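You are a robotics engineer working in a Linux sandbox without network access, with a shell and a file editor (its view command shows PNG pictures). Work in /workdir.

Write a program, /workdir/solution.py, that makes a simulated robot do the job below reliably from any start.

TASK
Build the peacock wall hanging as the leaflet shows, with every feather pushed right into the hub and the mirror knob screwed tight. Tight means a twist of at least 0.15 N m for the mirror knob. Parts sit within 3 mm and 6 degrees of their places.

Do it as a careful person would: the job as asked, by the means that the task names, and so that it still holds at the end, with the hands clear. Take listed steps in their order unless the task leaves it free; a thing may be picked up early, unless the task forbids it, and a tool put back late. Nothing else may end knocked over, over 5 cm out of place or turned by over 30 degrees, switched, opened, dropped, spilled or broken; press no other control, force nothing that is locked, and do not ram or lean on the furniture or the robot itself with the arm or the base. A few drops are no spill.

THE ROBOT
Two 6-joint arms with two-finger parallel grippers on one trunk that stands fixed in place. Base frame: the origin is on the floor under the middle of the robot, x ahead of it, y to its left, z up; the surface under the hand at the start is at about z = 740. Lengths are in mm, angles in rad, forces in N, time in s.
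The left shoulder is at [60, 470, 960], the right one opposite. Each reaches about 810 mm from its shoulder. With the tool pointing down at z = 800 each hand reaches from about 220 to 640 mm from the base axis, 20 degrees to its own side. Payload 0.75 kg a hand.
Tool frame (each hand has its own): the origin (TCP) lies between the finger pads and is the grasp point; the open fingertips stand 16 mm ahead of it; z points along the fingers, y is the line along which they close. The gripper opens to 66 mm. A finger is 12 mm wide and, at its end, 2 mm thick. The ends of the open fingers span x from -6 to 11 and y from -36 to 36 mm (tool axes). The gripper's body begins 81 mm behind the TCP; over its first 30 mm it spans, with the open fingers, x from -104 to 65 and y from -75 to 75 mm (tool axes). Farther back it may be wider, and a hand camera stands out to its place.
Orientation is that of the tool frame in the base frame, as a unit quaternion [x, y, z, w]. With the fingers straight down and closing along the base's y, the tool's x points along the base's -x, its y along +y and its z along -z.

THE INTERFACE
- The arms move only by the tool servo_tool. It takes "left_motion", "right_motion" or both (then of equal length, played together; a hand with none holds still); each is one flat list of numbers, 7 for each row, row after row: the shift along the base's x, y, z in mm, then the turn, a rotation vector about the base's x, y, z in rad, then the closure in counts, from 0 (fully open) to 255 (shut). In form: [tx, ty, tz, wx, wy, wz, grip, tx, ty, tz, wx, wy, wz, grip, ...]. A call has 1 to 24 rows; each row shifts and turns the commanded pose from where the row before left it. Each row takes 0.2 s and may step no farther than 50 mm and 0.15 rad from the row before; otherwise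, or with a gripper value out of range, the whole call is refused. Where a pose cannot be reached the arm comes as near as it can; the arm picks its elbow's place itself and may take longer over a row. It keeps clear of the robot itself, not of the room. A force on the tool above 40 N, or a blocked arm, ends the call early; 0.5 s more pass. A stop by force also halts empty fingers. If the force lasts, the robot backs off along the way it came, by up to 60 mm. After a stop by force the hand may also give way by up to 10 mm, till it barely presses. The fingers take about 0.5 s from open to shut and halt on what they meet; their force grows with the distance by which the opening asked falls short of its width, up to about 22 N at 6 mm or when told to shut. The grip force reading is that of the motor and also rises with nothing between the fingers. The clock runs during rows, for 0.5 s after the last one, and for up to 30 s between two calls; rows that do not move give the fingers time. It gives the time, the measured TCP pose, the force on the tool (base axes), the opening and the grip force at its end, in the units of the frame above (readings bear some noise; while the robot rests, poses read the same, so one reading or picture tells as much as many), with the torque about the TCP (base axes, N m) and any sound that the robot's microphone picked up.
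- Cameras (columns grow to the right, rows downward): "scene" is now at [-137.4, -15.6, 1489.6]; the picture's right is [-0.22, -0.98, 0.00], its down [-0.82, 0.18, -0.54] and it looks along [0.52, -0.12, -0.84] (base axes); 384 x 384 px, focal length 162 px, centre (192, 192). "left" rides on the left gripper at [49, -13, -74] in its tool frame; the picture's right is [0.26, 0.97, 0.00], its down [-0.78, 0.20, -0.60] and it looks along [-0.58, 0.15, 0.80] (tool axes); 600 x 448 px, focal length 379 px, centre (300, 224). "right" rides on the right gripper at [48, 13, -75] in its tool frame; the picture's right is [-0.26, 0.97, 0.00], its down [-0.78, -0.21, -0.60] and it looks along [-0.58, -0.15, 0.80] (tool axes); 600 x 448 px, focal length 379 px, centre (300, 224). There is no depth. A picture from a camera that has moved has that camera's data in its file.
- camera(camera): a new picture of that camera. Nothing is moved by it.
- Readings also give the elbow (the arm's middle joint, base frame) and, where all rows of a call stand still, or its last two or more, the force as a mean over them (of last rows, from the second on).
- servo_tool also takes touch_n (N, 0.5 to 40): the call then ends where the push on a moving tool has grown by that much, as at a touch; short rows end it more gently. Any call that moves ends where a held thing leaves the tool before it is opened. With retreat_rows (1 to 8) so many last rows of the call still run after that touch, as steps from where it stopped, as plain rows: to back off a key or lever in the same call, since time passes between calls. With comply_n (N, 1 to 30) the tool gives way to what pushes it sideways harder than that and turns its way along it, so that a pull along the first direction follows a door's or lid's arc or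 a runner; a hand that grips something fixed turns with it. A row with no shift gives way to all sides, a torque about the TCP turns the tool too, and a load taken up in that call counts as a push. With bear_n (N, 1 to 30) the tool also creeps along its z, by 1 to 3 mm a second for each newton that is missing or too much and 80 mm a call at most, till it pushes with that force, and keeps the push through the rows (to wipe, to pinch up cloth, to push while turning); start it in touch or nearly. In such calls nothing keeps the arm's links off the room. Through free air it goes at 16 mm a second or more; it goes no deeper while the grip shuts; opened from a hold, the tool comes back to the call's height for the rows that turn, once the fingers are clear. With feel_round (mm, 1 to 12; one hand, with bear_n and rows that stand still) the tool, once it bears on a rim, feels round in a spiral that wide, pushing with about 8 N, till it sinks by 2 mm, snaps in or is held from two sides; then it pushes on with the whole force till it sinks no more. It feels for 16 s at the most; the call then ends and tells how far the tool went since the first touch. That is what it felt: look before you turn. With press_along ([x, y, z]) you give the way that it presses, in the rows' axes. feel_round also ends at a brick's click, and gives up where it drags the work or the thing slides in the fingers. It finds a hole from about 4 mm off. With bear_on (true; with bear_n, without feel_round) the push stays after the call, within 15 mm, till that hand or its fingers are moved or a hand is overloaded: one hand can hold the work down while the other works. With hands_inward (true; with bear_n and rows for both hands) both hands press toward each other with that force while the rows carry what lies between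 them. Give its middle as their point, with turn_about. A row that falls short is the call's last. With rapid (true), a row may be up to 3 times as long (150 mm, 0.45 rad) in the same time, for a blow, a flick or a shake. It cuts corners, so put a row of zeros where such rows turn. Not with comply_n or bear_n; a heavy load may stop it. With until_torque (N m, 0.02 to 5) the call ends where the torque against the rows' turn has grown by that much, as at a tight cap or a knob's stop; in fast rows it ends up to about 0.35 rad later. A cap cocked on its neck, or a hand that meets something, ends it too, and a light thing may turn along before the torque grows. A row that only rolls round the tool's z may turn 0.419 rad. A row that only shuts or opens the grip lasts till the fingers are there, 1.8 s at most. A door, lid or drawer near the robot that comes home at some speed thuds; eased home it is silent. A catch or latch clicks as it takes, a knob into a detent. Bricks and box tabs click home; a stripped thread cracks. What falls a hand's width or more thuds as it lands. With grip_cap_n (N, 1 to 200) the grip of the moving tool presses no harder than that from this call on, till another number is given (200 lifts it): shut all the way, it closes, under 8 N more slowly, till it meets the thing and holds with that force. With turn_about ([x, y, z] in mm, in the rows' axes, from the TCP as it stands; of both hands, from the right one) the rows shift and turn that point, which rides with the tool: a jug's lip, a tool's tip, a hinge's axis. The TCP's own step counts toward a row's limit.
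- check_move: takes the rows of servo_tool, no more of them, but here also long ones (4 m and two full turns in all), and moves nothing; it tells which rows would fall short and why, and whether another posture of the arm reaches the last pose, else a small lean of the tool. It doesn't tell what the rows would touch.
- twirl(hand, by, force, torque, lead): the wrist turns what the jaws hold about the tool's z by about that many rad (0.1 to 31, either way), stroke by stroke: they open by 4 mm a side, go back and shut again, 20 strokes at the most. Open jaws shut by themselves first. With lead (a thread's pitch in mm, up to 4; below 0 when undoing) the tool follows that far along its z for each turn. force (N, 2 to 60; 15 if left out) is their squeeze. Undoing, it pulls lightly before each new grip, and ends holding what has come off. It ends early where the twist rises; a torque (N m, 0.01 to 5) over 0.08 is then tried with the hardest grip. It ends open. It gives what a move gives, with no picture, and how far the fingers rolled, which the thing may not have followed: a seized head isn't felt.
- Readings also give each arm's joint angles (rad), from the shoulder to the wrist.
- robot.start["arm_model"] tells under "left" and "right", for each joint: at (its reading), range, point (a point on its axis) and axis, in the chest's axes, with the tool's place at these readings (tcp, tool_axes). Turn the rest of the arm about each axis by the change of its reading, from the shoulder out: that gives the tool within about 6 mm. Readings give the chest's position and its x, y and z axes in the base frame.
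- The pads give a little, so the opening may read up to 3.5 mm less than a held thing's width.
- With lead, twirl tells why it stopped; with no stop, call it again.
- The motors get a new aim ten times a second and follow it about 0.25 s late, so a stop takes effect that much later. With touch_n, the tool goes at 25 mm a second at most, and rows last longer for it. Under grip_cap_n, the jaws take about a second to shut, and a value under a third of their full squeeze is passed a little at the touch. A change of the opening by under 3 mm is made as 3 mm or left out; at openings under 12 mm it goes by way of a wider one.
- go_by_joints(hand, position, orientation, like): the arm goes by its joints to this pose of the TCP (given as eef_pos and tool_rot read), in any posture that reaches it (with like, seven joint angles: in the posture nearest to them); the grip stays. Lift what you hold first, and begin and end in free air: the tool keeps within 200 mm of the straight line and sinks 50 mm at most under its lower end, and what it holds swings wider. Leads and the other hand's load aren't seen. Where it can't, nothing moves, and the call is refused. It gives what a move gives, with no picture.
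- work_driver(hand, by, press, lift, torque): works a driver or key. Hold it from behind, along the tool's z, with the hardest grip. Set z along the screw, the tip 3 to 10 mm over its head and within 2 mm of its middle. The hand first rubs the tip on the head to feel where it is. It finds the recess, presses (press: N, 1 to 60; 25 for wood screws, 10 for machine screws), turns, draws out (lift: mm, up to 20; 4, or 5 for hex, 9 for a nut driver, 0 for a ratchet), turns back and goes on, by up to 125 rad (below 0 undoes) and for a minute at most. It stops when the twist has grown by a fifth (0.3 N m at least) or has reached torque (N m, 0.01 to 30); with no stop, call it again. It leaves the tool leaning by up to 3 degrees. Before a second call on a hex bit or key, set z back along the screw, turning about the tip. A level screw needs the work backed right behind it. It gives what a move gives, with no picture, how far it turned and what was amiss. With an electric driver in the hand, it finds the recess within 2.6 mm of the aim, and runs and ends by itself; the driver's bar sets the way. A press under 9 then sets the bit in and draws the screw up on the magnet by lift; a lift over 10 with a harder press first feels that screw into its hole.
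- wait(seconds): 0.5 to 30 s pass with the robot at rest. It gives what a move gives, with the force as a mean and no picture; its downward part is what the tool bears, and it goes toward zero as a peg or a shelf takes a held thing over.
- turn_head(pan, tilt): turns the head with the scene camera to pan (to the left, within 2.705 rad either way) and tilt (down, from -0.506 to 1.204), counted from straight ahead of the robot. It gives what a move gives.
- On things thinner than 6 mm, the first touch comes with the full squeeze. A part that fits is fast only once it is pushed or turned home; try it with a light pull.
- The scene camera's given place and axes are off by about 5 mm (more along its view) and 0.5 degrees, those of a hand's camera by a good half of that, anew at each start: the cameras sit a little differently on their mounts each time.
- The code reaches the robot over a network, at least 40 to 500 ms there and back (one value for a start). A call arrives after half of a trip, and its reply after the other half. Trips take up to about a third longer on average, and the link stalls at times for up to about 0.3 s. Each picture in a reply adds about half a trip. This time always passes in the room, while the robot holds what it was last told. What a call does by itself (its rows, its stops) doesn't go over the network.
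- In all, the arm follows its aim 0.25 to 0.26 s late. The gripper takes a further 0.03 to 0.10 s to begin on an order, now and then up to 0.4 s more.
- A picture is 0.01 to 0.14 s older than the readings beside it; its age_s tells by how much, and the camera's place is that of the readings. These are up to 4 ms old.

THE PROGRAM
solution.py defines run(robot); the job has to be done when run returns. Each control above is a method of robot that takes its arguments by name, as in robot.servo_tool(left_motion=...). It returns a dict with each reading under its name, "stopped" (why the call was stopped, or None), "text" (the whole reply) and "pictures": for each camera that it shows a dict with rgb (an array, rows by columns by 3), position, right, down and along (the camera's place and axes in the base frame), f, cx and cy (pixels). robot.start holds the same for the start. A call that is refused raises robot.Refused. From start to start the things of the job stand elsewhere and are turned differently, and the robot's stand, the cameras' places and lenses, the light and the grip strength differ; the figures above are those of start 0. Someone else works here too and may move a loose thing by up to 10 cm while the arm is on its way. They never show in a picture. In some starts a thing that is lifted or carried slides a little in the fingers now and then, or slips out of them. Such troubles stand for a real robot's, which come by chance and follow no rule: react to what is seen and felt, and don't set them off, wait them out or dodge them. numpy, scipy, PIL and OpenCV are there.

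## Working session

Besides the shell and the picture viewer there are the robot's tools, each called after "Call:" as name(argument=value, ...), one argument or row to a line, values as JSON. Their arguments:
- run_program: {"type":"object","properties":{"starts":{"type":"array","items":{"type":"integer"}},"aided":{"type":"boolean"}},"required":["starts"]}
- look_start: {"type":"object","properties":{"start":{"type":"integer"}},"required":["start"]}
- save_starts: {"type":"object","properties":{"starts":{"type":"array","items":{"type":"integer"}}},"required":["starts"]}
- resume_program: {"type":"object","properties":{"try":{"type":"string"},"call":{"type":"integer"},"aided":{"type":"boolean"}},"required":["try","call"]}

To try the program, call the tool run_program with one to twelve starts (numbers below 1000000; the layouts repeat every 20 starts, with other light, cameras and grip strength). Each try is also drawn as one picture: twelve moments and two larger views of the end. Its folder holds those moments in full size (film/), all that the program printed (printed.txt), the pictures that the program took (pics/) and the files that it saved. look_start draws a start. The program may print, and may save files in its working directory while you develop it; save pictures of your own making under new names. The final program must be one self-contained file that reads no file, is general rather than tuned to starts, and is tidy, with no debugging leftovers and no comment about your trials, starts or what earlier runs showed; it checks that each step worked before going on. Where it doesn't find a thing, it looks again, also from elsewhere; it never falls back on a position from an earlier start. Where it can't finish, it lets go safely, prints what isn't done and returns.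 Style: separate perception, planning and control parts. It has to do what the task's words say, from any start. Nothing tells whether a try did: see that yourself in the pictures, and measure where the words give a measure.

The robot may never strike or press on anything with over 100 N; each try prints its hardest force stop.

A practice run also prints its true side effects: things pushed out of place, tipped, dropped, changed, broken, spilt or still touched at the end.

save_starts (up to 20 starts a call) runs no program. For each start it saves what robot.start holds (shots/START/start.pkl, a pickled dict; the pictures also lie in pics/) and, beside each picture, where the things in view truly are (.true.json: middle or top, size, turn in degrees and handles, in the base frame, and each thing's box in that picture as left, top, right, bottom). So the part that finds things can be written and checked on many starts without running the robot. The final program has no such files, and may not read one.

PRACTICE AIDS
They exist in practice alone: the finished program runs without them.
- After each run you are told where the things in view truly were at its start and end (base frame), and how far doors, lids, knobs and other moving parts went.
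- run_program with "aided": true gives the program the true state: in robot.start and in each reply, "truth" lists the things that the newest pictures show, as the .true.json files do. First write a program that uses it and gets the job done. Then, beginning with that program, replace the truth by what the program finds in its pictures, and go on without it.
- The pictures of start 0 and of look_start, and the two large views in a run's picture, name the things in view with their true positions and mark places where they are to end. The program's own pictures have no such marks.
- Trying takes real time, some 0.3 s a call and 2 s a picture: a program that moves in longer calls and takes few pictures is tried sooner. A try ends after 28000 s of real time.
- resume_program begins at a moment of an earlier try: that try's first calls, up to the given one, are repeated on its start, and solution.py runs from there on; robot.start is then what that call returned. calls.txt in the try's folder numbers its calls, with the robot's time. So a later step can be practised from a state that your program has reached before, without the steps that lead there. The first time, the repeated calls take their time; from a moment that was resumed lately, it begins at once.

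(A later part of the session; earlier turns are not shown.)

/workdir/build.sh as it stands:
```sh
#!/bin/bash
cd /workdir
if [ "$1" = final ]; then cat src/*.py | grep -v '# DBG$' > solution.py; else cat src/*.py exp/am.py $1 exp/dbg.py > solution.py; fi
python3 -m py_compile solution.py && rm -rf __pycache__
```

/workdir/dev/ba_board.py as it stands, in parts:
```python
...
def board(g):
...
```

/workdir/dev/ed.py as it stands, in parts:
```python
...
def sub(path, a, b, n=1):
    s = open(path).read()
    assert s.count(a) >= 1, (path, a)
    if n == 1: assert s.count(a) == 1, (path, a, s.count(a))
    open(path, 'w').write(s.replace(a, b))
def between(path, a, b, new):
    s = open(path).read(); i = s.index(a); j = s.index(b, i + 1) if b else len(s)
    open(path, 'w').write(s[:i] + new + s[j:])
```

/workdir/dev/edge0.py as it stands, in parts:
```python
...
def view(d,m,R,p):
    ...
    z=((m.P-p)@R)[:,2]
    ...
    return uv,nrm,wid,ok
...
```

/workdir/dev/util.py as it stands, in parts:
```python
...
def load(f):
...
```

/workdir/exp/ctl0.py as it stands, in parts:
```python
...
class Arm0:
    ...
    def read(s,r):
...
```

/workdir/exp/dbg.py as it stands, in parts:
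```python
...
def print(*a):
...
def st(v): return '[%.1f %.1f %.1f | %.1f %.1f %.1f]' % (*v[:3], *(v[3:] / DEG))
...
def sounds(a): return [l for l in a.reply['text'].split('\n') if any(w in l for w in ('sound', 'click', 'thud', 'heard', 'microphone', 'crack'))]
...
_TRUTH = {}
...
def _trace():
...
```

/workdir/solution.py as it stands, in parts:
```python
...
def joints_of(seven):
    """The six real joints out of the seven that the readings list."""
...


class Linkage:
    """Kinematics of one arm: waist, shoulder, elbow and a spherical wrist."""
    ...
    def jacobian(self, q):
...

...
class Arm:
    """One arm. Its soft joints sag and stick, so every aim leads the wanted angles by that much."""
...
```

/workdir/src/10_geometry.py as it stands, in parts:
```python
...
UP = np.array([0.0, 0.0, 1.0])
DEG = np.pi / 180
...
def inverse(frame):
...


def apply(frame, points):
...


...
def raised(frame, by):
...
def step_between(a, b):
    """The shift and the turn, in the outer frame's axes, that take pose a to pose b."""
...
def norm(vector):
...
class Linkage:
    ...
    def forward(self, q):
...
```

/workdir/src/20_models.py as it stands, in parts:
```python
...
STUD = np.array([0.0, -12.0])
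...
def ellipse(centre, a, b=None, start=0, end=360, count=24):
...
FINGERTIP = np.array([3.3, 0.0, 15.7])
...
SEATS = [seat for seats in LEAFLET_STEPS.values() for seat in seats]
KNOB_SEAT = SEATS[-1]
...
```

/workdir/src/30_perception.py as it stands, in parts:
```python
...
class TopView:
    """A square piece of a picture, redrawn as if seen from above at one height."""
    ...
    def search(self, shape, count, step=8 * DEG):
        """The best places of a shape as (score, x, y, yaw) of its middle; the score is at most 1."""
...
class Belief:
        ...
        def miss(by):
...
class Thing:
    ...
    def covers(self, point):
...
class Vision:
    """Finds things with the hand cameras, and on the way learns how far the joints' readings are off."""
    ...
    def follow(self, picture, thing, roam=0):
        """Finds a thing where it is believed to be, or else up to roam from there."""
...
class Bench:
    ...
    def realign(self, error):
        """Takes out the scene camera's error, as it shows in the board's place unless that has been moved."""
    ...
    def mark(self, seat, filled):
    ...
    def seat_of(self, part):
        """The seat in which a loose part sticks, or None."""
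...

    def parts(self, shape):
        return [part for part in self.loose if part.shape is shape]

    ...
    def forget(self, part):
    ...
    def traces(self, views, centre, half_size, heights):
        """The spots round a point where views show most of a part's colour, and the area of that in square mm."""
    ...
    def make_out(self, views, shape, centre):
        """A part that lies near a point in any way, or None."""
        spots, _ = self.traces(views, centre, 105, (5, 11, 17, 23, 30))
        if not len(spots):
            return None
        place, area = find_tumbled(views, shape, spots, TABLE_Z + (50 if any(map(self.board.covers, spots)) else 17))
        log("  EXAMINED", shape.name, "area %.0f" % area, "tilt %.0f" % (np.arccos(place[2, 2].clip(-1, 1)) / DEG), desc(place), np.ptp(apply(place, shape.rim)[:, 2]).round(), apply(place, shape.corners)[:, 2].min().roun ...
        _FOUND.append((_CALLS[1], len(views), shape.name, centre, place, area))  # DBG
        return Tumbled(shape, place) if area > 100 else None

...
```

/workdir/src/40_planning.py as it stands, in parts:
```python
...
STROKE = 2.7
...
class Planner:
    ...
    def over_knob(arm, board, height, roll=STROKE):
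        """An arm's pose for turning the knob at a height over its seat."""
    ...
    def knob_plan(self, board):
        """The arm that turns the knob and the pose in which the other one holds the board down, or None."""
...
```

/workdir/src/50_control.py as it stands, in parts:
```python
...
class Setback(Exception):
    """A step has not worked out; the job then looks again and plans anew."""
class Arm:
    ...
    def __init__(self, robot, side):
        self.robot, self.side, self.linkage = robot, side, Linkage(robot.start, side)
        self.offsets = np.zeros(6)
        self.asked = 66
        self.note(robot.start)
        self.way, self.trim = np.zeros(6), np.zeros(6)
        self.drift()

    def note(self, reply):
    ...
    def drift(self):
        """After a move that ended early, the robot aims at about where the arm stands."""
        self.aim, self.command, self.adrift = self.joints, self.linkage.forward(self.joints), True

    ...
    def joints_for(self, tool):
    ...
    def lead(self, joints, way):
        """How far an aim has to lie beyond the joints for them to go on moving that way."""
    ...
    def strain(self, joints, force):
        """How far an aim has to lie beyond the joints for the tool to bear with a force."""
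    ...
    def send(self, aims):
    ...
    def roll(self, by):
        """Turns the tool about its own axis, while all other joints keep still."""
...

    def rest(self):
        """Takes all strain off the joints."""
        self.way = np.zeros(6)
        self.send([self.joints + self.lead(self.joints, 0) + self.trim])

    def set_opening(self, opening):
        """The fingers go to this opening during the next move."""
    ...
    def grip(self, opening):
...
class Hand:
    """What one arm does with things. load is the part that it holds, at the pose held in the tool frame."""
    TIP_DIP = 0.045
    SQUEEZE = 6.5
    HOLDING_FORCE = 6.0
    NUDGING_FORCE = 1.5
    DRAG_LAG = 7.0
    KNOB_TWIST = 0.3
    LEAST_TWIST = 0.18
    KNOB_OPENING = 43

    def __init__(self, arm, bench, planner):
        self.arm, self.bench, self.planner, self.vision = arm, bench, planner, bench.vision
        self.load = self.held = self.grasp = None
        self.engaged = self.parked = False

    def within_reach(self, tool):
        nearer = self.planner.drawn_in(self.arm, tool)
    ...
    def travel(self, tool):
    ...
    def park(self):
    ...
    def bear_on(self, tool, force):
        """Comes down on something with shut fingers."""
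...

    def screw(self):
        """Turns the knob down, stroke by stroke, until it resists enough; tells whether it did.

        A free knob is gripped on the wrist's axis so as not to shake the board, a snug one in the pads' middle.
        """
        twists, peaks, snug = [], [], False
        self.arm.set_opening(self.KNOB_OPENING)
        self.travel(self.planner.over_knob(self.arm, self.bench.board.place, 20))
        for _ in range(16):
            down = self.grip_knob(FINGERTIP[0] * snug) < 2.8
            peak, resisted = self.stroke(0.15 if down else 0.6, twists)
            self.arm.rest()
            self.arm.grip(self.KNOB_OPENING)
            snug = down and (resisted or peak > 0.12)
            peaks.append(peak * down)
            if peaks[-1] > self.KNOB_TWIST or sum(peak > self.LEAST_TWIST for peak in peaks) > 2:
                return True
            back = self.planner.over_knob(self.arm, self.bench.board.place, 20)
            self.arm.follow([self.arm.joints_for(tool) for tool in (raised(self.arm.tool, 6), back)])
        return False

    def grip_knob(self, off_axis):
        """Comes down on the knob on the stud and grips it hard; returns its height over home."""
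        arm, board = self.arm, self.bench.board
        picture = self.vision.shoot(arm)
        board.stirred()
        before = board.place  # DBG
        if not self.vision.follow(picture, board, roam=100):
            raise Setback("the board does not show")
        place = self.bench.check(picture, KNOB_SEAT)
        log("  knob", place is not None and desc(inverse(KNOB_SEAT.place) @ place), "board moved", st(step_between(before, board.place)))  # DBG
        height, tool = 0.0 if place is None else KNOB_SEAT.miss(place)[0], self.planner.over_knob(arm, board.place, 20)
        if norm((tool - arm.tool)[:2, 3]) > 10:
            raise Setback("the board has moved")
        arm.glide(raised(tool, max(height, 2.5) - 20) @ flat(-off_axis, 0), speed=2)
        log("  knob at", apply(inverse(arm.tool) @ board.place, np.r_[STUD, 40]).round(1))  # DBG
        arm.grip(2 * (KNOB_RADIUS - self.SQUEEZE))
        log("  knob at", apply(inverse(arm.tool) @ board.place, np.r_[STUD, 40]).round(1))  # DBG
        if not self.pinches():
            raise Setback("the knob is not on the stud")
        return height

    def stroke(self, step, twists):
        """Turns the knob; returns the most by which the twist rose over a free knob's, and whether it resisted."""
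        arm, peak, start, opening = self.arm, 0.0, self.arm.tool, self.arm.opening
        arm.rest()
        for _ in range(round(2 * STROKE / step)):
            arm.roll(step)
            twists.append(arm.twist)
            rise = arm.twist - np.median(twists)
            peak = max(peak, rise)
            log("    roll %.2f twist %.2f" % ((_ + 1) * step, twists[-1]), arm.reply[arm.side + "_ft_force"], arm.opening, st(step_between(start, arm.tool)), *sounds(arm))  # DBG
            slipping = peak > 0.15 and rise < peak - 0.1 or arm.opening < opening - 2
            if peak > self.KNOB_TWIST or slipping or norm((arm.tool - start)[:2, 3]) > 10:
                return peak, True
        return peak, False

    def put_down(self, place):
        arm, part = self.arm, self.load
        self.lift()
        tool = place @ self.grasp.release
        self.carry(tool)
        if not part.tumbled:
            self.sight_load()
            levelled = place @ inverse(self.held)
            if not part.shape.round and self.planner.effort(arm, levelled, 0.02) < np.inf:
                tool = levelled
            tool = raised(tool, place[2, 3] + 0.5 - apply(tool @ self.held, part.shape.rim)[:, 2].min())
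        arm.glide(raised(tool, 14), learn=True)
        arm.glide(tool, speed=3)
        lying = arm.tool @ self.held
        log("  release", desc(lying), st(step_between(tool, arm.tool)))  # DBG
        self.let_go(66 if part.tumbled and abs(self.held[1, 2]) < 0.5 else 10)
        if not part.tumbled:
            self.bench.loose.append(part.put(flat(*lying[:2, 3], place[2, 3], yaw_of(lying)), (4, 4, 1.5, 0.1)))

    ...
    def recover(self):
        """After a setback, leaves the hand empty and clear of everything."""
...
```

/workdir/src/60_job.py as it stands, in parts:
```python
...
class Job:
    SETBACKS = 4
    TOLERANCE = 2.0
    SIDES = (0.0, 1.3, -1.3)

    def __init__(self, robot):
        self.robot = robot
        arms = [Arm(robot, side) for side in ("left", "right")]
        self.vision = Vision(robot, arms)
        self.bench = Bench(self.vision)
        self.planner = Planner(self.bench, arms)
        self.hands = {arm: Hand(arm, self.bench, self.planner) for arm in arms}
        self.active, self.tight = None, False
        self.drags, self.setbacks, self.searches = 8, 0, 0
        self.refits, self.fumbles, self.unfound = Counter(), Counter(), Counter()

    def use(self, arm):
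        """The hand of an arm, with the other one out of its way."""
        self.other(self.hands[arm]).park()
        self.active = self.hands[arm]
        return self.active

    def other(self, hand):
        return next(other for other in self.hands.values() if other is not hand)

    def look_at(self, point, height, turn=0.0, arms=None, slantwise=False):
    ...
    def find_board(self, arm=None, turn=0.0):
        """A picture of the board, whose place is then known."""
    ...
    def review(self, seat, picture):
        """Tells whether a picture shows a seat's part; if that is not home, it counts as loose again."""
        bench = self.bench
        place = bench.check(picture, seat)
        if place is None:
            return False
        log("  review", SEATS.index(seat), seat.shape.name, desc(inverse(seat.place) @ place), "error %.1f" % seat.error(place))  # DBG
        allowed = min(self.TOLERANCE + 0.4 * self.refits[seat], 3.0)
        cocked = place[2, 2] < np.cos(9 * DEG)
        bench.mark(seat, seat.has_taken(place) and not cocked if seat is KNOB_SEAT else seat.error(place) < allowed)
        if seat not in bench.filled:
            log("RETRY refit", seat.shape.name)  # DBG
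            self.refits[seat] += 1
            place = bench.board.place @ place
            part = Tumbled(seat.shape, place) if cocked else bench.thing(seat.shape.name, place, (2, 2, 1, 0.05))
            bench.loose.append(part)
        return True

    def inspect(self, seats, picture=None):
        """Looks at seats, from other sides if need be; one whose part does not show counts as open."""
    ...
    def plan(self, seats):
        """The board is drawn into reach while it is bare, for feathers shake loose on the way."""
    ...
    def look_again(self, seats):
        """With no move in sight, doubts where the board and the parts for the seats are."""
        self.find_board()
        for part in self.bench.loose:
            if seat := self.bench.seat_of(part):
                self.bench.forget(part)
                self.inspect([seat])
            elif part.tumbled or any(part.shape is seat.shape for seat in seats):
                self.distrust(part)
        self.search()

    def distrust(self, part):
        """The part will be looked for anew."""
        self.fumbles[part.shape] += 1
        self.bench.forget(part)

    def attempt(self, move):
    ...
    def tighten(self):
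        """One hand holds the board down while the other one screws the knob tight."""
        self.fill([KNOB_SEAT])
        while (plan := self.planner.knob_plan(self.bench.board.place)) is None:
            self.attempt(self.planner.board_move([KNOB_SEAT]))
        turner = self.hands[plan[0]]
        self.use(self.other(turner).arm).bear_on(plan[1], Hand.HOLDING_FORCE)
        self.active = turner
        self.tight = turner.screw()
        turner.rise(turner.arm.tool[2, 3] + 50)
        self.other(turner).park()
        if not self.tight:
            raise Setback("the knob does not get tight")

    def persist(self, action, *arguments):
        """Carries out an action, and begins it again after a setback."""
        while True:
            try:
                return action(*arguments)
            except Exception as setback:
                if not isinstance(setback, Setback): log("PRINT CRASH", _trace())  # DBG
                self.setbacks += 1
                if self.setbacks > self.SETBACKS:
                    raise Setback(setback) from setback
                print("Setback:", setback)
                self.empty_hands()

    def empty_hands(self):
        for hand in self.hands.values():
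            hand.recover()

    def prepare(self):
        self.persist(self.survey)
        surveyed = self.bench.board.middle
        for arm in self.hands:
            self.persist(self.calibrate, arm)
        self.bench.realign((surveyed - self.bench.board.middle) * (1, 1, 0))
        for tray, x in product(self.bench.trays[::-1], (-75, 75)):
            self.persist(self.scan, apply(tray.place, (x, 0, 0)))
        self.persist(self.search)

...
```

View /workdir/v/m.png

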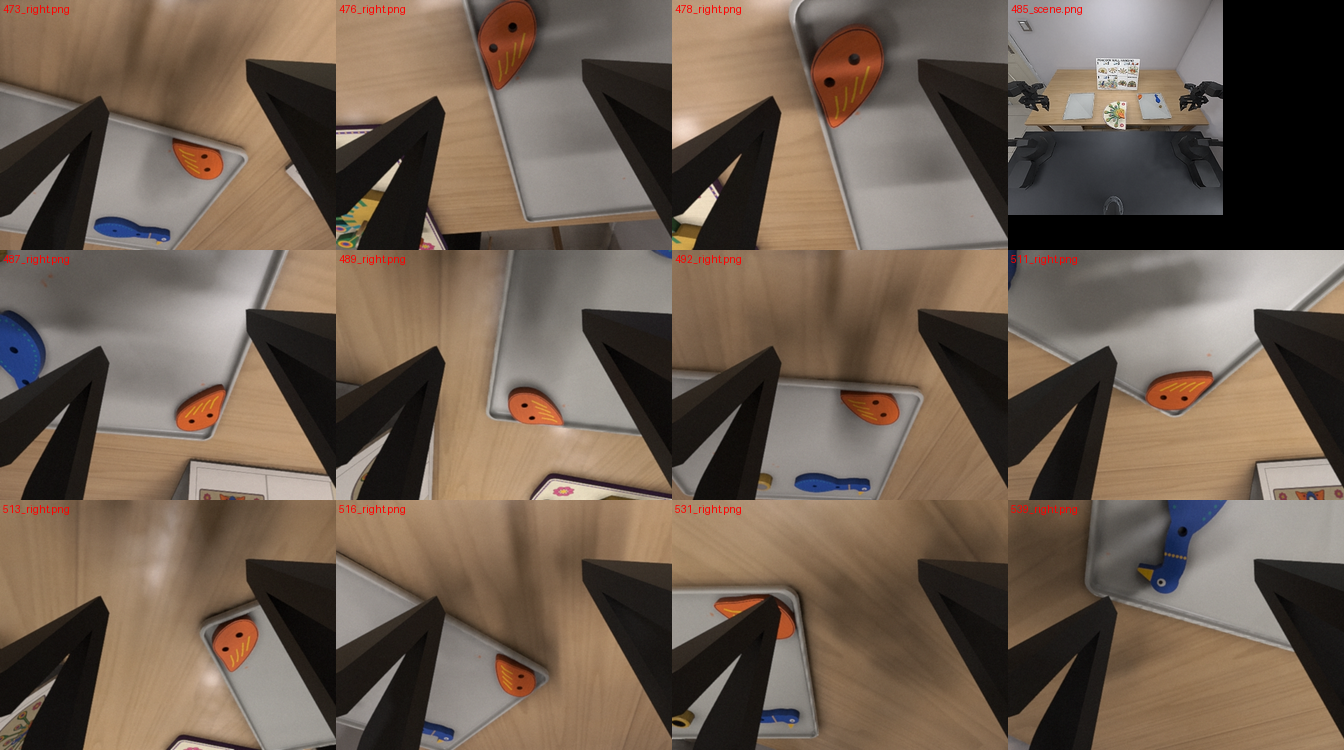

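```bash
cd /workdir && sed -n 305,357p src/40_planning.py; sed -n '/^def find_tumbled/,/^class TableMap/p' src/30_perception.py; sed -n '/^def tray_shape/,/^def /p' src/20_models.py; grep -n "^TRAY" src/20_models.py; cat dev/ed.py
```

```text
    def refit_move(self, part, seat):
        """The best way to press home a part that is in its seat; as that guides it, any grasp will do."""
        moves = [move for move in self.picks(part, GRASPS[part.shape.name]) if self.fits_at_seat(move.grasp, seat)]
        for move in moves:
            move.seat, home = seat, self.bench.board.place @ seat.before(-1) @ move.grasp.frame
            move.cost += self.effort(move.arm, home) + 3 * (not move.grasp.final)
        return cheapest(move for move in moves if move.cost < np.inf)

    def free_places(self, part, near, margin=10.0):
        """Places on the table, in a tray or on the board with room for a part, the nearest ones first."""
        bench, shape, solids = self.bench, part.shape, self.bench.solids([part])
        spots = np.array(list(product(np.arange(bench.front + 30, 620, 30), np.arange(-540, 541, 30), [0])))
        for spot in sorted(spots, key=lambda spot: norm((spot - near)[:2])):
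            level = bench.ground(spot)
            higher = [(prism, frame) for prism, frame in solids if frame[2, 3] + prism.top > level + 3]
            if clearance(spot[None] + UP * level, higher) > 20:
                for yaw in np.arange(0, 360, 360 if shape.round else 30) * DEG:
                    place = flat(*spot[:2], level, yaw) @ pose(-shape.middle * (1, 1, 0))
                    rim = apply(place, shape.rim)
                    if (rim[:, 0].min() > bench.front + margin and clearance(rim, higher) > 12
                            and all(abs(bench.ground(point) - level) < 1 for point in rim[::3])):
                        yield place

    def room_to_let_go(self, arm, part, grasp, place):
        tool, points = place @ grasp.release, hand_points(round(grasp.width) + 12)
        return (self.effort(arm, tool) < np.inf and self.effort(arm, raised(tool, 40), 0.03) < np.inf
                and clearance(apply(tool, points), self.obstacles(place, [part])) > 6)

    def relay_move(self, part, seats):
        """The best way to put a part down where either arm can take it for one of the seats."""
        board, moves = self.bench.board.place, []
        finals = [(grasp.cost + self.mounting_cost(arm, grasp, seat, board), arm, grasp)
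                  for arm, grasp, seat in product(self.arms, GRASPS[part.shape.name], seats)
                  if grasp.final and seat.shape is part.shape and self.fits_at_seat(grasp, seat)]
        finals = sorted((final for final in finals if final[0] < np.inf), key=lambda final: final[0])[:12]
        picks = sorted(self.picks(part, GRASPS[part.shape.name]), key=lambda pick: pick.cost)[:120]
        if not finals or not picks:
            return None
        takers = {picks[0].arm, finals[0][1]}
        near = part.middle if len(takers) == 1 else np.array([self.bench.front, 0, 0])
        for place in self.free_places(part, near):
            then = next((cost + self.effort(arm, place @ grasp.frame) for cost, arm, grasp in finals
                         if self.room_to_let_go(arm, part, grasp, place)), None)
            first = then is not None and next(
                (pick for pick in picks if self.room_to_let_go(pick.arm, part, pick.grasp, place)), None)
            if first:
                cost = RELAY_COST + first.cost + then + self.effort(first.arm, place @ first.grasp.frame)
                moves.append(Move(cost, first.arm, part, first.grasp, first.opening, place=place))
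                if len(moves) > 40 or cost < RELAY_COST + picks[0].cost + finals[0][0] + 0.3:
                    break
        return cheapest(moves)

def find_tumbled(views, shape, spots, ceiling):
    """The pose of a part, lying any way up near some spots, that explains the most of several views; and how much.

    Its lowest point is no higher than ceiling.
    """
    random, count, brood = np.random.default_rng(0), 6000, 480

    def poses(turns, centres):
        places = np.tile(np.eye(4), (len(centres), 1, 1))
        places[:, :3, :3], places[:, :3, 3] = turns.as_matrix(), centres - turns.apply(shape.centre)
        lowest = (places[:, 2, :3] @ shape.corners.T).min(1)
        places[:, 2, 3] = np.clip(places[:, 2, 3] + lowest, TABLE_Z - 1, ceiling) - lowest
        return places

    def jiggled(places, size):
        noise = random.normal(size=(len(places), 6)) * size * random.uniform(0.1, 1, (len(places), 1)) ** 2
        turns = Rotation.from_rotvec(noise[:, 3:] / 25) * Rotation.from_matrix(places[:, :3, :3])
        return poses(turns, places[:, :3, :3] @ shape.centre + places[:, :3, 3] + noise[:, :3])

    def support(places):
        resting = np.exp(-(np.sin(2 * np.arccos(places[:, 2, 2].clip(-1, 1))) / 0.15) ** 2)
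        return np.mean([view.support(places) for view in views], 0) * (1 + resting * (0.2 if shape.round else 0.04))

    spins, yaws = random.uniform(-np.pi, np.pi, (2, count))
    slender = np.ptp(shape.outline[:, 0]) > 2 * np.ptp(shape.outline[:, 1])
    turns = Rotation.from_euler("zxz", np.c_[spins * (not slender), np.arange(count) % 4 * np.pi / 2, yaws])
    walls = random.choice(shape.rim, count) - shape.centre * (1, 1, 0)
    places = poses(turns, random.choice(spots, count) - turns.apply(walls))
    scores = support(places)
    places = places[np.concatenate([np.argsort(-scores[side::4])[:12] * 4 + side for side in range(4)])]
    for size, keep in zip(np.geomspace(10, 1.5, 40), np.geomspace(48, 3, 40).astype(int)):
        tries = np.r_[places, jiggled(np.tile(places, (brood // len(places), 1, 1)), size)]
        scores = support(tries).reshape(-1, len(places))
        best = scores.argmax(0) * len(places) + np.arange(len(places))
        places = tries[best[np.argsort(-scores.max(0))[:keep]]]
    return places[0], scores.max()


class TableMap:
def tray_shape():
    shape, outer, inner = Shape("tray"), rectangle(*TRAY_HALF), rectangle(*TRAY_HALF - 5)
    shape.add_solid(outer, 0, TRAY_FLOOR)
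    shape.add_patch(outer, TRAY_HEIGHT, "grey")
    shape.add_solid(np.r_[outer, outer[:1], inner[:1], inner[::-1]], TRAY_FLOOR, TRAY_HEIGHT)
    shape.add_path(outer, TRAY_HEIGHT, "grey", "wood", closed=True, step=5, wall=TRAY_HEIGHT)
    return shape


def leaflet_shape():
16:TRAY_HALF = np.array([155.0, 125.0])
17:TRAY_FLOOR = 5.0
18:TRAY_HEIGHT = 12.0
import re
G,M,P,L,C,J = ['src/%s.py' % n for n in ('10_geometry','20_models','30_perception','40_planning','50_control','60_job')]
def sub(path, a, b, n=1):
    s = open(path).read()
    assert s.count(a) >= 1, (path, a)
    if n == 1: assert s.count(a) == 1, (path, a, s.count(a))
    open(path, 'w').write(s.replace(a, b))
def between(path, a, b, new):
    s = open(path).read(); i = s.index(a); j = s.index(b, i + 1) if b else len(s)
    open(path, 'w').write(s[:i] + new + s[j:])
```

```bash
cd /workdir && python3 - <<'E'
import sys; sys.path.insert(0,'.')
exec(open('exp/am.py').read())
from solution import *
import pickle
np.set_printoptions(precision=2,suppress=True)
s=pickle.load(open('shots/0/start.pkl','rb'))
L=Linkage(s,'right')
q=joints_of([0.489, 0.567, 0.0, 2.087, 1.363, 0.623, 0.768])
J=L.jacobian(q)
K=Arm.STIFFNESS
C=J@np.diag(1/K)@J.T
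print('compliance mm/N',C[:3,:3]); print('stiffness, position held',np.linalg.inv(C[:3,:3]))
print('all held',np.linalg.inv(C)[:3,:3])
print('6 N ->',C[:3,:3]@[0,0,-6])
E
```

```text
compliance mm/N [[ 3.45 -0.66  1.02]
 [-0.66  2.07  1.11]
 [ 1.02  1.11  2.32]]
stiffness, position held [[ 0.47  0.35 -0.37]
 [ 0.35  0.92 -0.59]
 [-0.37 -0.59  0.88]]
all held [[ 2.56  0.72  0.02]
 [ 0.72  1.11 -0.23]
 [ 0.02 -0.23  1.63]]
6 N -> [ -6.12  -6.69 -13.92]
```

```bash
cd /workdir && python3 - <<'E'
import glob,re,numpy as np
for f in sorted(glob.glob('runs/04[0-3]*/log.txt'),key=lambda f:int(f.split('start')[1].split('/')[0])%20):
    L=open(f).read().split('\n'); strokes=[]
    for l in L:
        if re.search(r'\d   knob (\[|False)',l): strokes.append([])
        m=re.search(r'roll (\S+) twist (\S+) \[(.*?)\] (\S+) \[(.*?)\|',l)
        if m and strokes: strokes[-1].append([float(m[1]),float(m[2]),*map(float,m[3].split(',')),float(m[4]),*map(float,m[5].split())])
    s=[np.array(x) for x in strokes if x]
    if not s: continue
    free=np.concatenate([x[:,1] for x in s[:5]]); med=np.median(free)
    print(f[5:16],int(f.split('start')[1].split('/')[0])%20,'free %.2f sd %.3f max %.2f |'%(med,free.std(),free.max()-med),' '.join('%.2f@%d'%(x[:,1].max()-med,len(x)) for x in s[5:]))
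E
```

```text
041_start60 0 free 0.10 sd 0.036 max 0.09 | 0.08@36 0.06@36 0.26@7 0.25@7 0.22@2
043_start80 0 free 0.11 sd 0.028 max 0.08 | 0.07@36 0.21@36 0.43@3
043_start81 1 free 0.12 sd 0.026 max 0.05 | 0.04@36 0.32@35
040_start41 1 free 0.12 sd 0.030 max 0.08 | 0.08@36 0.33@35
040_start42 2 free 0.11 sd 0.022 max 0.07 | 0.05@36 0.04@36 0.24@7 0.39@4
043_start82 2 free 0.11 sd 0.023 max 0.05 | 0.08@36 0.33@36
043_start83 3 free 0.09 sd 0.028 max 0.07 | 0.03@36 0.16@36 0.20@3 0.28@2 0.27@3
041_start63 3 free 0.11 sd 0.035 max 0.09 | 0.08@36 0.09@36 0.26@4 0.30@2
043_start84 4 free 0.09 sd 0.027 max 0.07 | 0.07@36 0.22@36 0.25@5 0.27@5
040_start44 4 free 0.09 sd 0.030 max 0.07 | 0.06@36 0.32@35
042_start65 5 free 0.11 sd 0.029 max 0.06 | 0.05@36 0.03@36 0.31@4
040_start46 6 free 0.09 sd 0.032 max 0.10 | 0.06@36 0.19@36 0.20@2
041_start66 6 free 0.11 sd 0.046 max 0.09 | 0.07@36 0.07@36 0.31@33 0.22@2 0.18@3 0.27@2
041_start67 7 free 0.10 sd 0.023 max 0.05 | 0.07@36 0.29@33 0.21@2 0.26@2
040_start47 7 free 0.09 sd 0.025 max 0.05 | 0.05@36 0.05@36 0.04@36 0.30@7
040_start48 8 free 0.10 sd 0.028 max 0.07 | 0.07@36 0.27@34 0.34@1
040_start49 9 free 0.10 sd 0.036 max 0.07 | 0.06@36 0.34@36
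041_start50 10 free 0.10 sd 0.037 max 0.09 | 0.09@36 0.16@36 0.26@5 0.13@5 0.24@5 0.32@4
040_start50 10 free 0.11 sd 0.030 max 0.05 | 0.05@36 0.08@33 0.16@7 0.19@8 0.18@3 0.16@4
043_start91 11 free 0.13 sd 0.029 max 0.06 | 0.06@36 0.07@36 0.37@8
041_start71 11 free 0.11 sd 0.034 max 0.08 | 0.06@36 0.32@36
041_start52 12 free 0.12 sd 0.027 max 0.06 | 0.07@36 0.28@36 0.33@3
040_start53 13 free 0.10 sd 0.024 max 0.05 | 0.05@36 0.18@36 0.23@3
043_start94 14 free 0.09 sd 0.025 max 0.05 | 0.05@36 0.24@36 0.30@4
043_start95 15 free 0.10 sd 0.038 max 0.08 | 0.06@36 0.07@36 0.22@4 0.18@3 0.24@3 0.18@3 0.31@3
041_start75 15 free 0.09 sd 0.037 max 0.09 | 0.09@36 0.30@36 0.27@3 0.28@3
043_start55 15 free 0.10 sd 0.037 max 0.06 | 0.07@36 0.35@36
041_start76 16 free 0.13 sd 0.031 max 0.07 | 0.07@36 0.10@36 0.40@3
040_start56 16 free 0.12 sd 0.032 max 0.08 | 0.10@36 0.16@36 0.28@2 0.32@1
043_start97 17 free 0.10 sd 0.031 max 0.05 | 0.05@36 0.24@36 0.21@5 0.23@6
043_start98 18 free 0.09 sd 0.028 max 0.05 | 0.06@36 0.06@36 0.37@8
041_start78 18 free 0.10 sd 0.030 max 0.07 | 0.05@36 0.19@35 0.27@5 0.18@5
043_start58 18 free 0.10 sd 0.030 max 0.07 | 0.05@36 0.33@36
040_start59 19 free 0.12 sd 0.028 max 0.05 | 0.05@36 0.34@33
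041_start79 19 free 0.11 sd 0.034 max 0.07 | 0.06@36 0.27@33 0.30@3 0.43@1
```

```bash
cd /workdir && grep -c "knob False" runs/04[0-3]*/log.txt | grep -v ":0"; grep -h -c "  knob \[" runs/04[0-3]*/log.txt | paste -sd+ | bc; cp -r src /tmp/src_045; python3 - <<'E'
exec(open('dev/ed.py').read())
sub(C,'''        self.offsets = np.zeros(6)
        self.asked = 66
''','''        self.offsets, self.asked, self.other = np.zeros(6), 66, None
''')
sub(C,'''        """After a move that ended early, the robot aims at about where the arm stands."""''','''        """After a move of either arm has ended early, the robot aims at about where this one stands."""''')
sub(C,'''                self.drift()
                raise Setback(self.reply["stopped"] or "the arm fell short")''','''                self.other.note(self.reply)
                self.other.drift()
                self.drift()
                raise Setback(self.reply["stopped"] or "the arm fell short")''')
sub(C,'''    def rest(self):
        """Takes all strain off the joints."""
        self.way = np.zeros(6)
        self.send([self.joints + self.lead(self.joints, 0) + self.trim])
''','''    def rest(self, force=None):
        """Takes all strain off the joints but that of a force; a stop has done so already."""
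        self.way = np.zeros(6)
        if not self.adrift:
            self.send([self.joints + self.lead(self.joints, 0) + self.trim + self.strain(self.joints, force)])
''')
sub(C,'''    HOLDING_FORCE = 6.0
''','''    HOLDING_FORCE = 2.5
    THREADING_FORCE = 1.5
''')
sub(C,'''    KNOB_TWIST = 0.3
    LEAST_TWIST = 0.18
''','''    LEAST_TWIST = 0.15
    MOST_TWIST = 0.3
    TWIST_MARGIN = 0.12
''')
sub(C,'''        self.engaged = self.parked = False

''','''        self.engaged = self.parked = self.snug = False
        self.twists, self.peaks = [], []

''')
between(C,'    def screw(self):','    def grip_knob(','''    def screw(self):
        """Turns the knob down, stroke by stroke, until its twist has clearly passed the least; tells whether it has.

        A free knob is gripped on the wrist's axis so as not to shake the board, a snug one in the pads' middle.
        """
        self.arm.set_opening(self.KNOB_OPENING)
        self.travel(self.planner.over_knob(self.arm, self.bench.board.place, 20))
        for _ in range(16):
            self.stroke(down=self.grip_knob(FINGERTIP[0] * self.snug) < 2.8)
            self.arm.rest()
            self.arm.grip(self.KNOB_OPENING)
            if sum(max(peak - self.LEAST_TWIST, 0) for peak in self.peaks) > self.TWIST_MARGIN:
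                return True
            back = self.planner.over_knob(self.arm, self.bench.board.place, 20)
            self.arm.follow([self.arm.joints_for(tool) for tool in (raised(self.arm.tool, 6), back)])
        return False

''')
between(C,'    def stroke(self','    def put_down(','''    def stroke(self, down):
        """Turns the knob until it resists; once it is down, notes how far the twist rises over a free knob's."""
        arm, peak, start, opening = self.arm, 0.0, self.arm.tool, self.arm.opening
        step, self.snug = 0.15 if down else 0.6, down
        self.peaks.append(0.0)
        arm.rest(-UP * self.THREADING_FORCE)
        for _ in range(round(2 * STROKE / step)):
            arm.roll(step)
            self.twists.append(arm.twist)
            rise = arm.twist - np.median(self.twists)
            peak = max(peak, rise)
            self.peaks[-1] = peak * down
            log("    roll %.2f twist %.2f" % ((_ + 1) * step, arm.twist), arm.reply[arm.side + "_ft_force"], arm.opening, st(step_between(start, arm.tool)), arm.reply[arm.other.side + "_ft_force"], *sounds(arm))  # DBG
            slipping = peak > 0.14 and rise < peak - 0.1 or arm.opening < opening - 1.5
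            if peak > self.MOST_TWIST or slipping or norm((arm.tool - start)[:2, 3]) > 10:
                return
        self.snug = down and peak > 0.12

''')
sub(J,'''        self.vision = Vision(robot, arms)
''','''        arms[0].other, arms[1].other = arms[::-1]
        self.vision = Vision(robot, arms)
''')
sub(J,'''        self.other(self.hands[arm]).park()
        self.active = self.hands[arm]
        return self.active

    def other(self, hand):
        return next(other for other in self.hands.values() if other is not hand)
''','''        self.hands[arm.other].park()
        self.active = self.hands[arm]
        return self.active
''')
sub(J,'''        turner = self.hands[plan[0]]
        self.use(self.other(turner).arm).bear_on(plan[1], Hand.HOLDING_FORCE)
''','''        turner, holder = self.hands[plan[0]], self.use(plan[0].other)
        holder.bear_on(plan[1], Hand.HOLDING_FORCE)
''')
sub(J,'''        self.other(turner).park()
''','''        holder.park()
''')
between(J,'    def persist(','    def prepare(','''    def persist(self, action, *arguments):
        """Carries out an action, and begins it again after a setback."""
        for _ in range(self.ATTEMPTS):
            try:
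                return action(*arguments)
            except Exception as setback:
                if not isinstance(setback, Setback): log("PRINT CRASH", _trace())  # DBG
                print("Setback:", setback)
                self.empty_hands()
        raise Setback("the same step has failed again and again")

    def empty_hands(self):
        for hand in sorted(self.hands.values(), key=lambda hand: hand is not self.active):
            hand.recover()

''')
sub(J,'    SETBACKS = 4\n','    ATTEMPTS = 6\n')
sub(J,'self.drags, self.setbacks, self.searches = 8, 0, 0','self.drags, self.searches = 8, 0')
sub(J,'''            if seat := self.bench.seat_of(part):
                self.bench.forget(part)
                self.inspect([seat])
            elif part.tumbled or any(part.shape is seat.shape for seat in seats):
                self.distrust(part)
''','''            if part.tumbled or self.bench.seat_of(part) or any(part.shape is seat.shape for seat in seats):
                self.distrust(part)
''')
sub(J,'''        """The part will be looked for anew."""
        self.fumbles[part.shape] += 1
        self.bench.forget(part)
''','''        """The part will be looked for anew, first at a seat that it is close to."""
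        self.fumbles[part.shape] += 1
        self.bench.forget(part)
        self.inspect(self.bench.seats_near(part))
''')
sub(P,'''    def parts(self, shape):
''','''    def seats_near(self, part):
        """The open seats on which a loose part may be caught."""
        middle = apply(inverse(self.board.place), part.middle)
        return [seat for seat in SEATS if seat.shape is part.shape and seat not in self.filled
                and norm(middle - apply(seat.place, part.shape.middle)) < 22]

    def parts(self, shape):
''')
sub(P,'''        spots, _ = self.traces(views, centre, 105, (5, 11, 17, 23, 30))
''','''        spots, _ = self.traces(views, centre, 105, (5, 11, 17, 23, 30) + (41, 53) * self.board.covers(centre))
''')
E
sed -n '/    def covers/,/^$/p' src/30_perception.py; sed -n '/^class Tumbled/,/^class Vision/p' src/30_perception.py; ls exp
```

```text
    def covers(self, point):
        return self.shape.solids[0][0].distance(apply(inverse(self.place), point)) < 0

class Tumbled:
    """A part that lies tilted, on its edge or face down."""
    tumbled = True

    def __init__(self, shape, place):
        self.shape, self.place, self.middle = shape, place, apply(place, shape.centre)
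        corners = apply(place, shape.corners)
        self.hull = Prism(cv2.convexHull(np.float32(corners[:, :2]))[:, 0], corners[:, 2].min(), corners[:, 2].max())

    def stirred(self):
        """Its pose is measured anew once it has been touched."""

    def solids(self, _place):
        return [(self.hull, np.eye(4))]


class Vision:
a.py
am.py
b.py
c.py
common.py
ctl0.py
d.py
dbg.py
drop.py
e.py
f.py
g.py
h.py
i.py
j.py
k.py
l.py
m.py
pin.py
slip.py
tumble.pybash: bc: command not found
```

```bash
cd /workdir && python3 - <<'E'
exec(open('dev/ed.py').read())
sub(P,'''        spots, _ = self.traces(views, centre, 105, (5, 11, 17, 23, 30) + (41, 53) * self.board.covers(centre))
''','''        heights = (5, 11, 17, 23, 30, 41, 53)
        spots, _ = self.traces(views, centre, 105, heights if self.board.covers(centre) else heights[:5])
''')
sub(P,'part.shape.middle)) < 22]','part.shape.middle)) < 35]')
sub(C,'''        height, tool = 0.0 if place is None else KNOB_SEAT.miss(place)[0], self.planner.over_knob(arm, board.place, 20)
''','''        if place is None:
            raise Setback("the knob does not show on the stud")
        height, tool = KNOB_SEAT.miss(place)[0], self.planner.over_knob(arm, board.place, 20)
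''')
E
cat > exp/mid.py <<'E'


def _prep(self):
    self.persist(self.survey)
    surveyed = self.bench.board.middle
    for seat in SEATS[:globals().get("FILLED", 12)]: self.bench.mark(seat, True)
    for arm in self.hands: self.persist(self.calibrate, arm)
    self.bench.realign((surveyed - self.bench.board.middle) * (1, 1, 0))
    self.bench.last_seen[KNOB_SEAT.shape] = apply(self.bench.board.place, np.r_[STUD, 45])
    self.drags = 0
    if "experiment" in globals(): experiment(self)
Job.prepare = _prep
E
cat > /tmp/x.py <<'E'

FILLED = 13
def experiment(job):
    job.find_board()
    turner, tool = job.planner.knob_plan(job.bench.board.place)
    for force in (0, 1.5, 3, 6):
        h = job.use(turner.other)
        h.bear_on(tool, force)
        print("force", force, h.arm.reply[h.arm.side + "_ft_force"], st(step_between(h.arm.tool, h.arm.linkage.forward(h.arm.aim + h.arm.offsets))))
        h.rise()
E
./build.sh "exp/mid.py /tmp/x.py"
```

```text
(no output)
```

Call:
resume_program(
  try="045_start3332",
  call=597,
  aided=true,
)

```text
start 3332: the program ran to its end; ended at 1144 s after 28 calls; force stops 0; side effects: none; picture: runs/050_start3332/film.png
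truly, at the start (base frame, mm): peacock board middle [510.0, -46.0, 766.0], turned -169.0 degrees; long feather middle [364.0, 259.0, 750.0], turned -86.0 degrees; short feather middle [410.0, -251.0, 750.0], turned 164.0 degrees; long feather middle [422.0, 263.0, 750.0], turned -86.0 degrees; short feather middle [395.0, -316.0, 750.0], turned 158.0 degrees; long feather middle [480.0, 267.0, 750.0], turned -86.0 degrees; short feather middle [405.0, -385.0, 750.0], turned -5.0 degrees; long feather middle [537.0, 271.0, 750.0], turned -86.0 degrees; short feather middle [401.0, -440.0, 750.0], turned -5.0 degrees; long feather middle [736.0, 340.0, 745.0], turned -136.0 degrees; peacock wing middle [477.0, -317.0, 750.0], turned -4.0 degrees; peacock wing middle [602.0, -361.0, 750.0], turned -171.0 degrees; peacock body middle [578.0, -439.0, 750.0], turned -95.0 degrees; long feather tray middle [480.0, 267.0, 746.0], turned -86.0 degrees; peacock piece tray middle [508.0, -366.0, 746.0], turned -95.0 degrees
truly, at the end (base frame, mm): peacock board middle [392.0, -84.0, 766.0], turned -165.0 degrees; long feather middle [303.0, -77.0, 755.0], turned -154.0 degrees; short feather middle [375.0, -105.0, 755.0], turned -94.0 degrees; long feather middle [464.0, -33.0, 755.0], turned 5.0 degrees; long feather middle [449.0, -89.0, 755.0], turned -36.0 degrees; short feather middle [336.0, -86.0, 755.0], turned -133.0 degrees; long feather middle [344.0, -118.0, 755.0], turned -115.0 degrees; long feather middle [403.0, -122.0, 755.0], turned -74.0 degrees; peacock wing middle [406.0, -15.0, 770.0], turned -165.0 degrees; peacock wing middle [345.0, -32.0, 770.0], turned -165.0 degrees; peacock body middle [383.0, -55.0, 780.0], turned -165.0 degrees; mirror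 knob middle [377.0, -29.0, 798.0], turned -121.0 degrees; peacock piece tray middle [508.0, -365.0, 746.0], turned -95.0 degrees; long feather tray middle [480.0, 267.0, 746.0], turned -86.0 degrees
yers[1:3, rows, columns]
IndexError: index 291 is out of bounds for axis 2 with size 272

  24/015 index 291 is out of bounds for axis 2 with size 272
  28/018 PRINT CRASH lution.py", line 2507, in survey
    if self.bench.survey(self.overview()):
  File "solution.py", line 1166, in survey
    self.tint_of_wood = TableMap.tint_round(view, (x, y))
  File "solution.py", line 935, in tint_round
    ring = view.layers[1:3, rows, columns]
IndexError: index 291 is out of bounds for axis 2 with size 272

  28/018 index 291 is out of bounds for axis 2 with size 272
  28/018 Giving up: the same step has failed again and again
  28/018 Not done: the short feathers, the long feathers, the wings, the bo
{} moves 0 [28, 18] real 22 cpu 2
```

```bash
cd /workdir && sed -n '/^class TableMap/,/^class Belief/p' src/30_perception.py; sed -n '/^class TopView/,/^class Clues/p' src/30_perception.py; grep -h "^ *[0-9]*/[0-9]* survey" runs/04[0-3]*/log.txt | awk '{print $3}' | sort -n | sed -n '1,3p;$p'; python3 - <<'E'
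import pickle
T,S=pickle.load(open('/workdir/runs/050_start3332/truth.pkl','rb'))
print([ (t['name'],t['centre'],t['yaw']) for t in T[3] if 'feather' not in t['name'] or 'tray' in t['name']])
E
grep -h "cal right" runs/043_start91/log.txt | tail -1; grep -h "survey" runs/043_start91/log.txt; python3 -c "
import pickle
T,S=pickle.load(open('/workdir/runs/043_start91/truth.pkl','rb'))
print([ (t['name'],t['centre'],t['yaw']) for t in T[3] if 'tray' in t['name'] or 'board' in t['name'] or 'leaf' in t['name']])"
```

```text
class TableMap:
    """Where the scene camera sees the table's bare wood."""

    def __init__(self, view, tint_of_wood):
        unlike = np.linalg.norm(view.layers[1:3] - tint_of_wood[:, None, None], axis=0)
        self.view, self.wood = view, np.float32(np.clip(1.5 - unlike / 0.12, 0, 1))
        ticks = np.arange(len(self.wood)) * view.cell
        self.x, self.y = np.meshgrid(ticks + view.corner[0], ticks + view.corner[1])

    @staticmethod
    def overview(picture):
        return TopView(picture, picture.read_pose, (480, 0, TABLE_Z + 8), 680, 5.0)

    @staticmethod
    def tint_round(view, board_middle):
        columns, rows = ((ellipse(board_middle, 185, count=90) - view.corner) / view.cell).astype(int).T
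        ring = view.layers[1:3, rows, columns]
        return np.median(ring[:, ring[1] > 0.8 * np.median(ring[1])], 1)

    def find_box(self, back, half, allowed, turn=40):
        """The best place of a box that hides the wood from -back to back along x, or from 0 on, as (score, place)."""
        ticks = np.arange(-50, 51) * self.view.cell
        grid, best = np.stack(np.meshgrid(ticks, ticks), -1), (-1.0, None)
        for yaw in np.arange(-turn, turn + 1, 2) * DEG:
            x, y = np.moveaxis(grid @ rot_z(yaw)[:2, :2], -1, 0)
            outside = np.maximum(np.abs(x) - back if back else -x, np.abs(y) - half)
            kernel = outside * np.exp(-0.5 * (outside / 10) ** 2) * (back > 0 or x < 40)
            kernel = np.where(kernel > 0, kernel / kernel[kernel > 0].sum(), -kernel / kernel[kernel < 0].sum())
            scores = cv2.filter2D(self.wood, -1, np.float32(kernel)) * allowed
            peak = np.unravel_index(scores.argmax(), scores.shape)
            if scores[peak] > best[0]:
                best = scores[peak], flat(self.x[peak], self.y[peak], TABLE_Z, yaw)
        return best

    def front(self, limit):
        """The x at which the table's flat top begins: behind the last long, straight edge short of a limit."""
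        logs = np.log(self.view.rgb[np.abs(self.y[:, 0]) < 620] + 12.0)
        steps, x = np.median(np.linalg.norm(logs[:, 2:] - logs[:, :-2], axis=2), 0), self.x[0, 1:-1]
        return min(max(x[(steps > 0.22) & (x > STAND_FRONT) & (x < limit + 20)], default=limit) + 12, limit)


class Belief:
class TopView:
    """A square piece of a picture, redrawn as if seen from above at one height."""

    def __init__(self, picture, camera, centre, half_size, cell):
        self.cell, self.corner = cell, np.array(centre[:2]) - half_size
        ticks = np.arange(int(2 * half_size / cell)) * cell
        grid = np.stack(np.meshgrid(ticks + self.corner[0], ticks + self.corner[1]), -1)
        points = apply(inverse(camera), np.c_[grid.reshape(-1, 2), np.full(len(ticks) ** 2, centre[2])])
        valid = np.float32(picture.shows(points).reshape(grid.shape[:2]))
        at = np.float32(picture.project(points) - 0.5).reshape(grid.shape)
        blur = 0.4 * cell * picture.f / abs(camera[2, 3] - centre[2])
        self.rgb = cv2.remap(cv2.GaussianBlur(picture.rgb, (0, 0), blur), at[..., 0], at[..., 1], cv2.INTER_LINEAR)
        colours = tint(self.rgb)
        self.layers = np.array([valid, *(valid * colours), valid * (colours ** 2).sum(0)])

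    def search(self, shape, count, step=8 * DEG):
        """The best places of a shape as (score, x, y, yaw) of its middle; the score is at most 1."""
        stack = template(shape, self.cell)
        size, radius = len(self.layers[0]), len(stack) // 2
        padded = (fft.next_fast_len(size + radius, True),) * 2
        seen = fft.rfft2(self.layers, padded)
        yaws = np.arange(0, step if shape.round else 2 * np.pi, step)
        scores = []
        for yaw in yaws:
            turn = cv2.getRotationMatrix2D((radius, radius), 180 - yaw / DEG, 1)
            wanted = fft.rfft2(np.moveaxis(cv2.warpAffine(stack, turn, stack.shape[:2]), -1, 0), padded)
            products = [*(seen[:3] * wanted[0]), *(seen[0] * wanted[1:3]), seen[3] * wanted[0] + seen[0] * wanted[3],
                        seen[1] * wanted[1] + seen[2] * wanted[2]]
            sums = fft.irfft2(np.array(products), padded)[:, radius:radius + size, radius:radius + size]
            area = np.maximum(sums[0], 1)
            a, b, square, cross = sums[1:3] / area, sums[3:5] / area, sums[5] / area, sums[6] / area
            spread = square - (a * a + b * b).sum(0) + 0.3 * ((a - b) ** 2).sum(0) + 0.005
            scores.append(2 * (cross - (a * b).sum(0)) / spread * (area / stack[..., 0].sum()) ** 0.4)
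        best, turn, places = np.max(scores, 0), np.argmax(scores, 0), []
        apart = int(max(18, 0.4 * np.ptp(shape.outline, axis=0).min()) / self.cell)
        for _ in range(count):
            row, column = np.unravel_index(best.argmax(), best.shape)
            x, y = self.corner + np.array([column, row]) * self.cell
            places.append((float(best[row, column]), x, y, yaws[turn[row, column]]))
            cv2.circle(best, (int(column), int(row)), apart, -1, -1)
        return places


class Clues:
0.6652861833572388
0.6769137382507324
0.6880063414573669
0.7562531232833862
[('peacock board', [392.0, -84.0, 766.0], -165.0), ('peacock wing', [406.0, -15.0, 770.0], -165.0), ('peacock wing', [345.0, -32.0, 770.0], -165.0), ('peacock body', [383.0, -55.0, 780.0], -165.0), ('mirror knob', [377.0, -29.0, 798.0], -121.0), ('peacock piece tray', [508.0, -365.0, 746.0], -95.0), ('long feather tray', [480.0, 267.0, 746.0], -86.0)]
  21/009 cal right [-7.4  2.9 -3.7 33.1 35.9  4.9] [417.7 37.1 749.3 | -0.0 -0.0 -94.7]
   8/003 survey 0.7082822322845459 485.0 35.0 265.0 [(np.float32(0.9241159), '[470.0 370.0 740.0 | 0.0 0.0 -10.0]'), (np.float32(0.96642625), '[460.0 -295.0 740.0 | 0.0 0.0 0.0]'), (np.float32(0.9050457), '[705.0 -20.0 740.0 | 0.0 0.0 12.0]')]
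[('peacock board', [472.0, 29.0, 766.0], -95.0), ('long feather tray', [454.0, 358.0, 746.0], -100.0), ('peacock piece tray', [450.0, -300.0, 746.0], -90.0)]
```

```bash
cd /workdir && python3 - <<'E'
exec(open('dev/ed.py').read())
sub(P,'''        columns, rows = ((ellipse(board_middle, 185, count=90) - view.corner) / view.cell).astype(int).T
''','''        cells = (ellipse(board_middle, 185, count=90) - view.corner) / view.cell
        columns, rows = cells.astype(int).clip(0, len(view.rgb) - 1).T
''')
E
cat >> exp/mid.py <<'E'
_search = TopView.search
def _se(self, shape, count, step=8 * DEG):
    if shape.name == "board" and self.cell == 5.0 and len(self.rgb) == 272:
        t = next(t for n in sorted(_TRUTH)[::-1] for t in _TRUTH[n] if "board" in t["name"])
        return [(0.7, t["centre"][0] + 8, t["centre"][1], t["yaw"] * DEG)]
    return _search(self, shape, count, step)
TopView.search = _se
E
./build.sh "exp/mid.py /tmp/x.py"
```

```text
(no output)
```

Call:
resume_program(
  try="045_start3332",
  call=597,
  aided=true,
)

```text
start 3332: the program ran to its end; ended at 1624 s after 281 calls; force stops 0; side effects: none; picture: runs/051_start3332/film.png
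truly, at the start (base frame, mm): peacock board middle [510.0, -46.0, 766.0], turned -169.0 degrees; long feather middle [364.0, 259.0, 750.0], turned -86.0 degrees; short feather middle [410.0, -251.0, 750.0], turned 164.0 degrees; long feather middle [422.0, 263.0, 750.0], turned -86.0 degrees; short feather middle [395.0, -316.0, 750.0], turned 158.0 degrees; long feather middle [480.0, 267.0, 750.0], turned -86.0 degrees; short feather middle [405.0, -385.0, 750.0], turned -5.0 degrees; long feather middle [537.0, 271.0, 750.0], turned -86.0 degrees; short feather middle [401.0, -440.0, 750.0], turned -5.0 degrees; long feather middle [736.0, 340.0, 745.0], turned -136.0 degrees; peacock wing middle [477.0, -317.0, 750.0], turned -4.0 degrees; peacock wing middle [602.0, -361.0, 750.0], turned -171.0 degrees; peacock body middle [578.0, -439.0, 750.0], turned -95.0 degrees; long feather tray middle [480.0, 267.0, 746.0], turned -86.0 degrees; peacock piece tray middle [508.0, -366.0, 746.0], turned -95.0 degrees
truly, at the end (base frame, mm): peacock board middle [387.0, -78.0, 766.0], turned -161.0 degrees; long feather middle [298.0, -77.0, 755.0], turned -151.0 degrees; short feather middle [371.0, -100.0, 755.0], turned -91.0 degrees; long feather middle [457.0, -23.0, 755.0], turned 8.0 degrees; long feather middle [445.0, -80.0, 755.0], turned -32.0 degrees; short feather middle [331.0, -84.0, 755.0], turned -130.0 degrees; long feather middle [342.0, -115.0, 755.0], turned -111.0 degrees; long feather middle [401.0, -116.0, 755.0], turned -70.0 degrees; peacock wing middle [397.0, -9.0, 770.0], turned -161.0 degrees; peacock wing middle [338.0, -30.0, 770.0], turned -162.0 degrees; peacock body middle [376.0, -50.0, 780.0], turned -161.0 degrees; mirror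 knob middle [369.0, -24.0, 792.0], turned -127.0 degrees; peacock piece tray middle [508.0, -365.0, 746.0], turned -95.0 degrees; long feather tray middle [480.0, 267.0, 746.0], turned -86.0 degrees
  26/010 force 0 [-4.1, -3.1, 8.4] [4.3 0.9 2.1 | 0.2 -0.7 0.1]
  30/010 force 1.5 [-5.1, -4.7, 13.1] [3.0 0.2 -0.9 | -0.0 -0.5 -0.1]
  34/010 force 3 [-2.7, -3.8, 18.8] [-0.1 -4.2 -7.4 | -1.3 0.1 -0.5]
  38/010 force 6 [-7.8, -6.8, 24.7] [-1.4 -2.5 -11.1 | -1.3 0.2 -0.3]
 281/032 The peacock is built, and its knob is tight.
{} moves 0 [281, 32] real 1495 cpu 22
```

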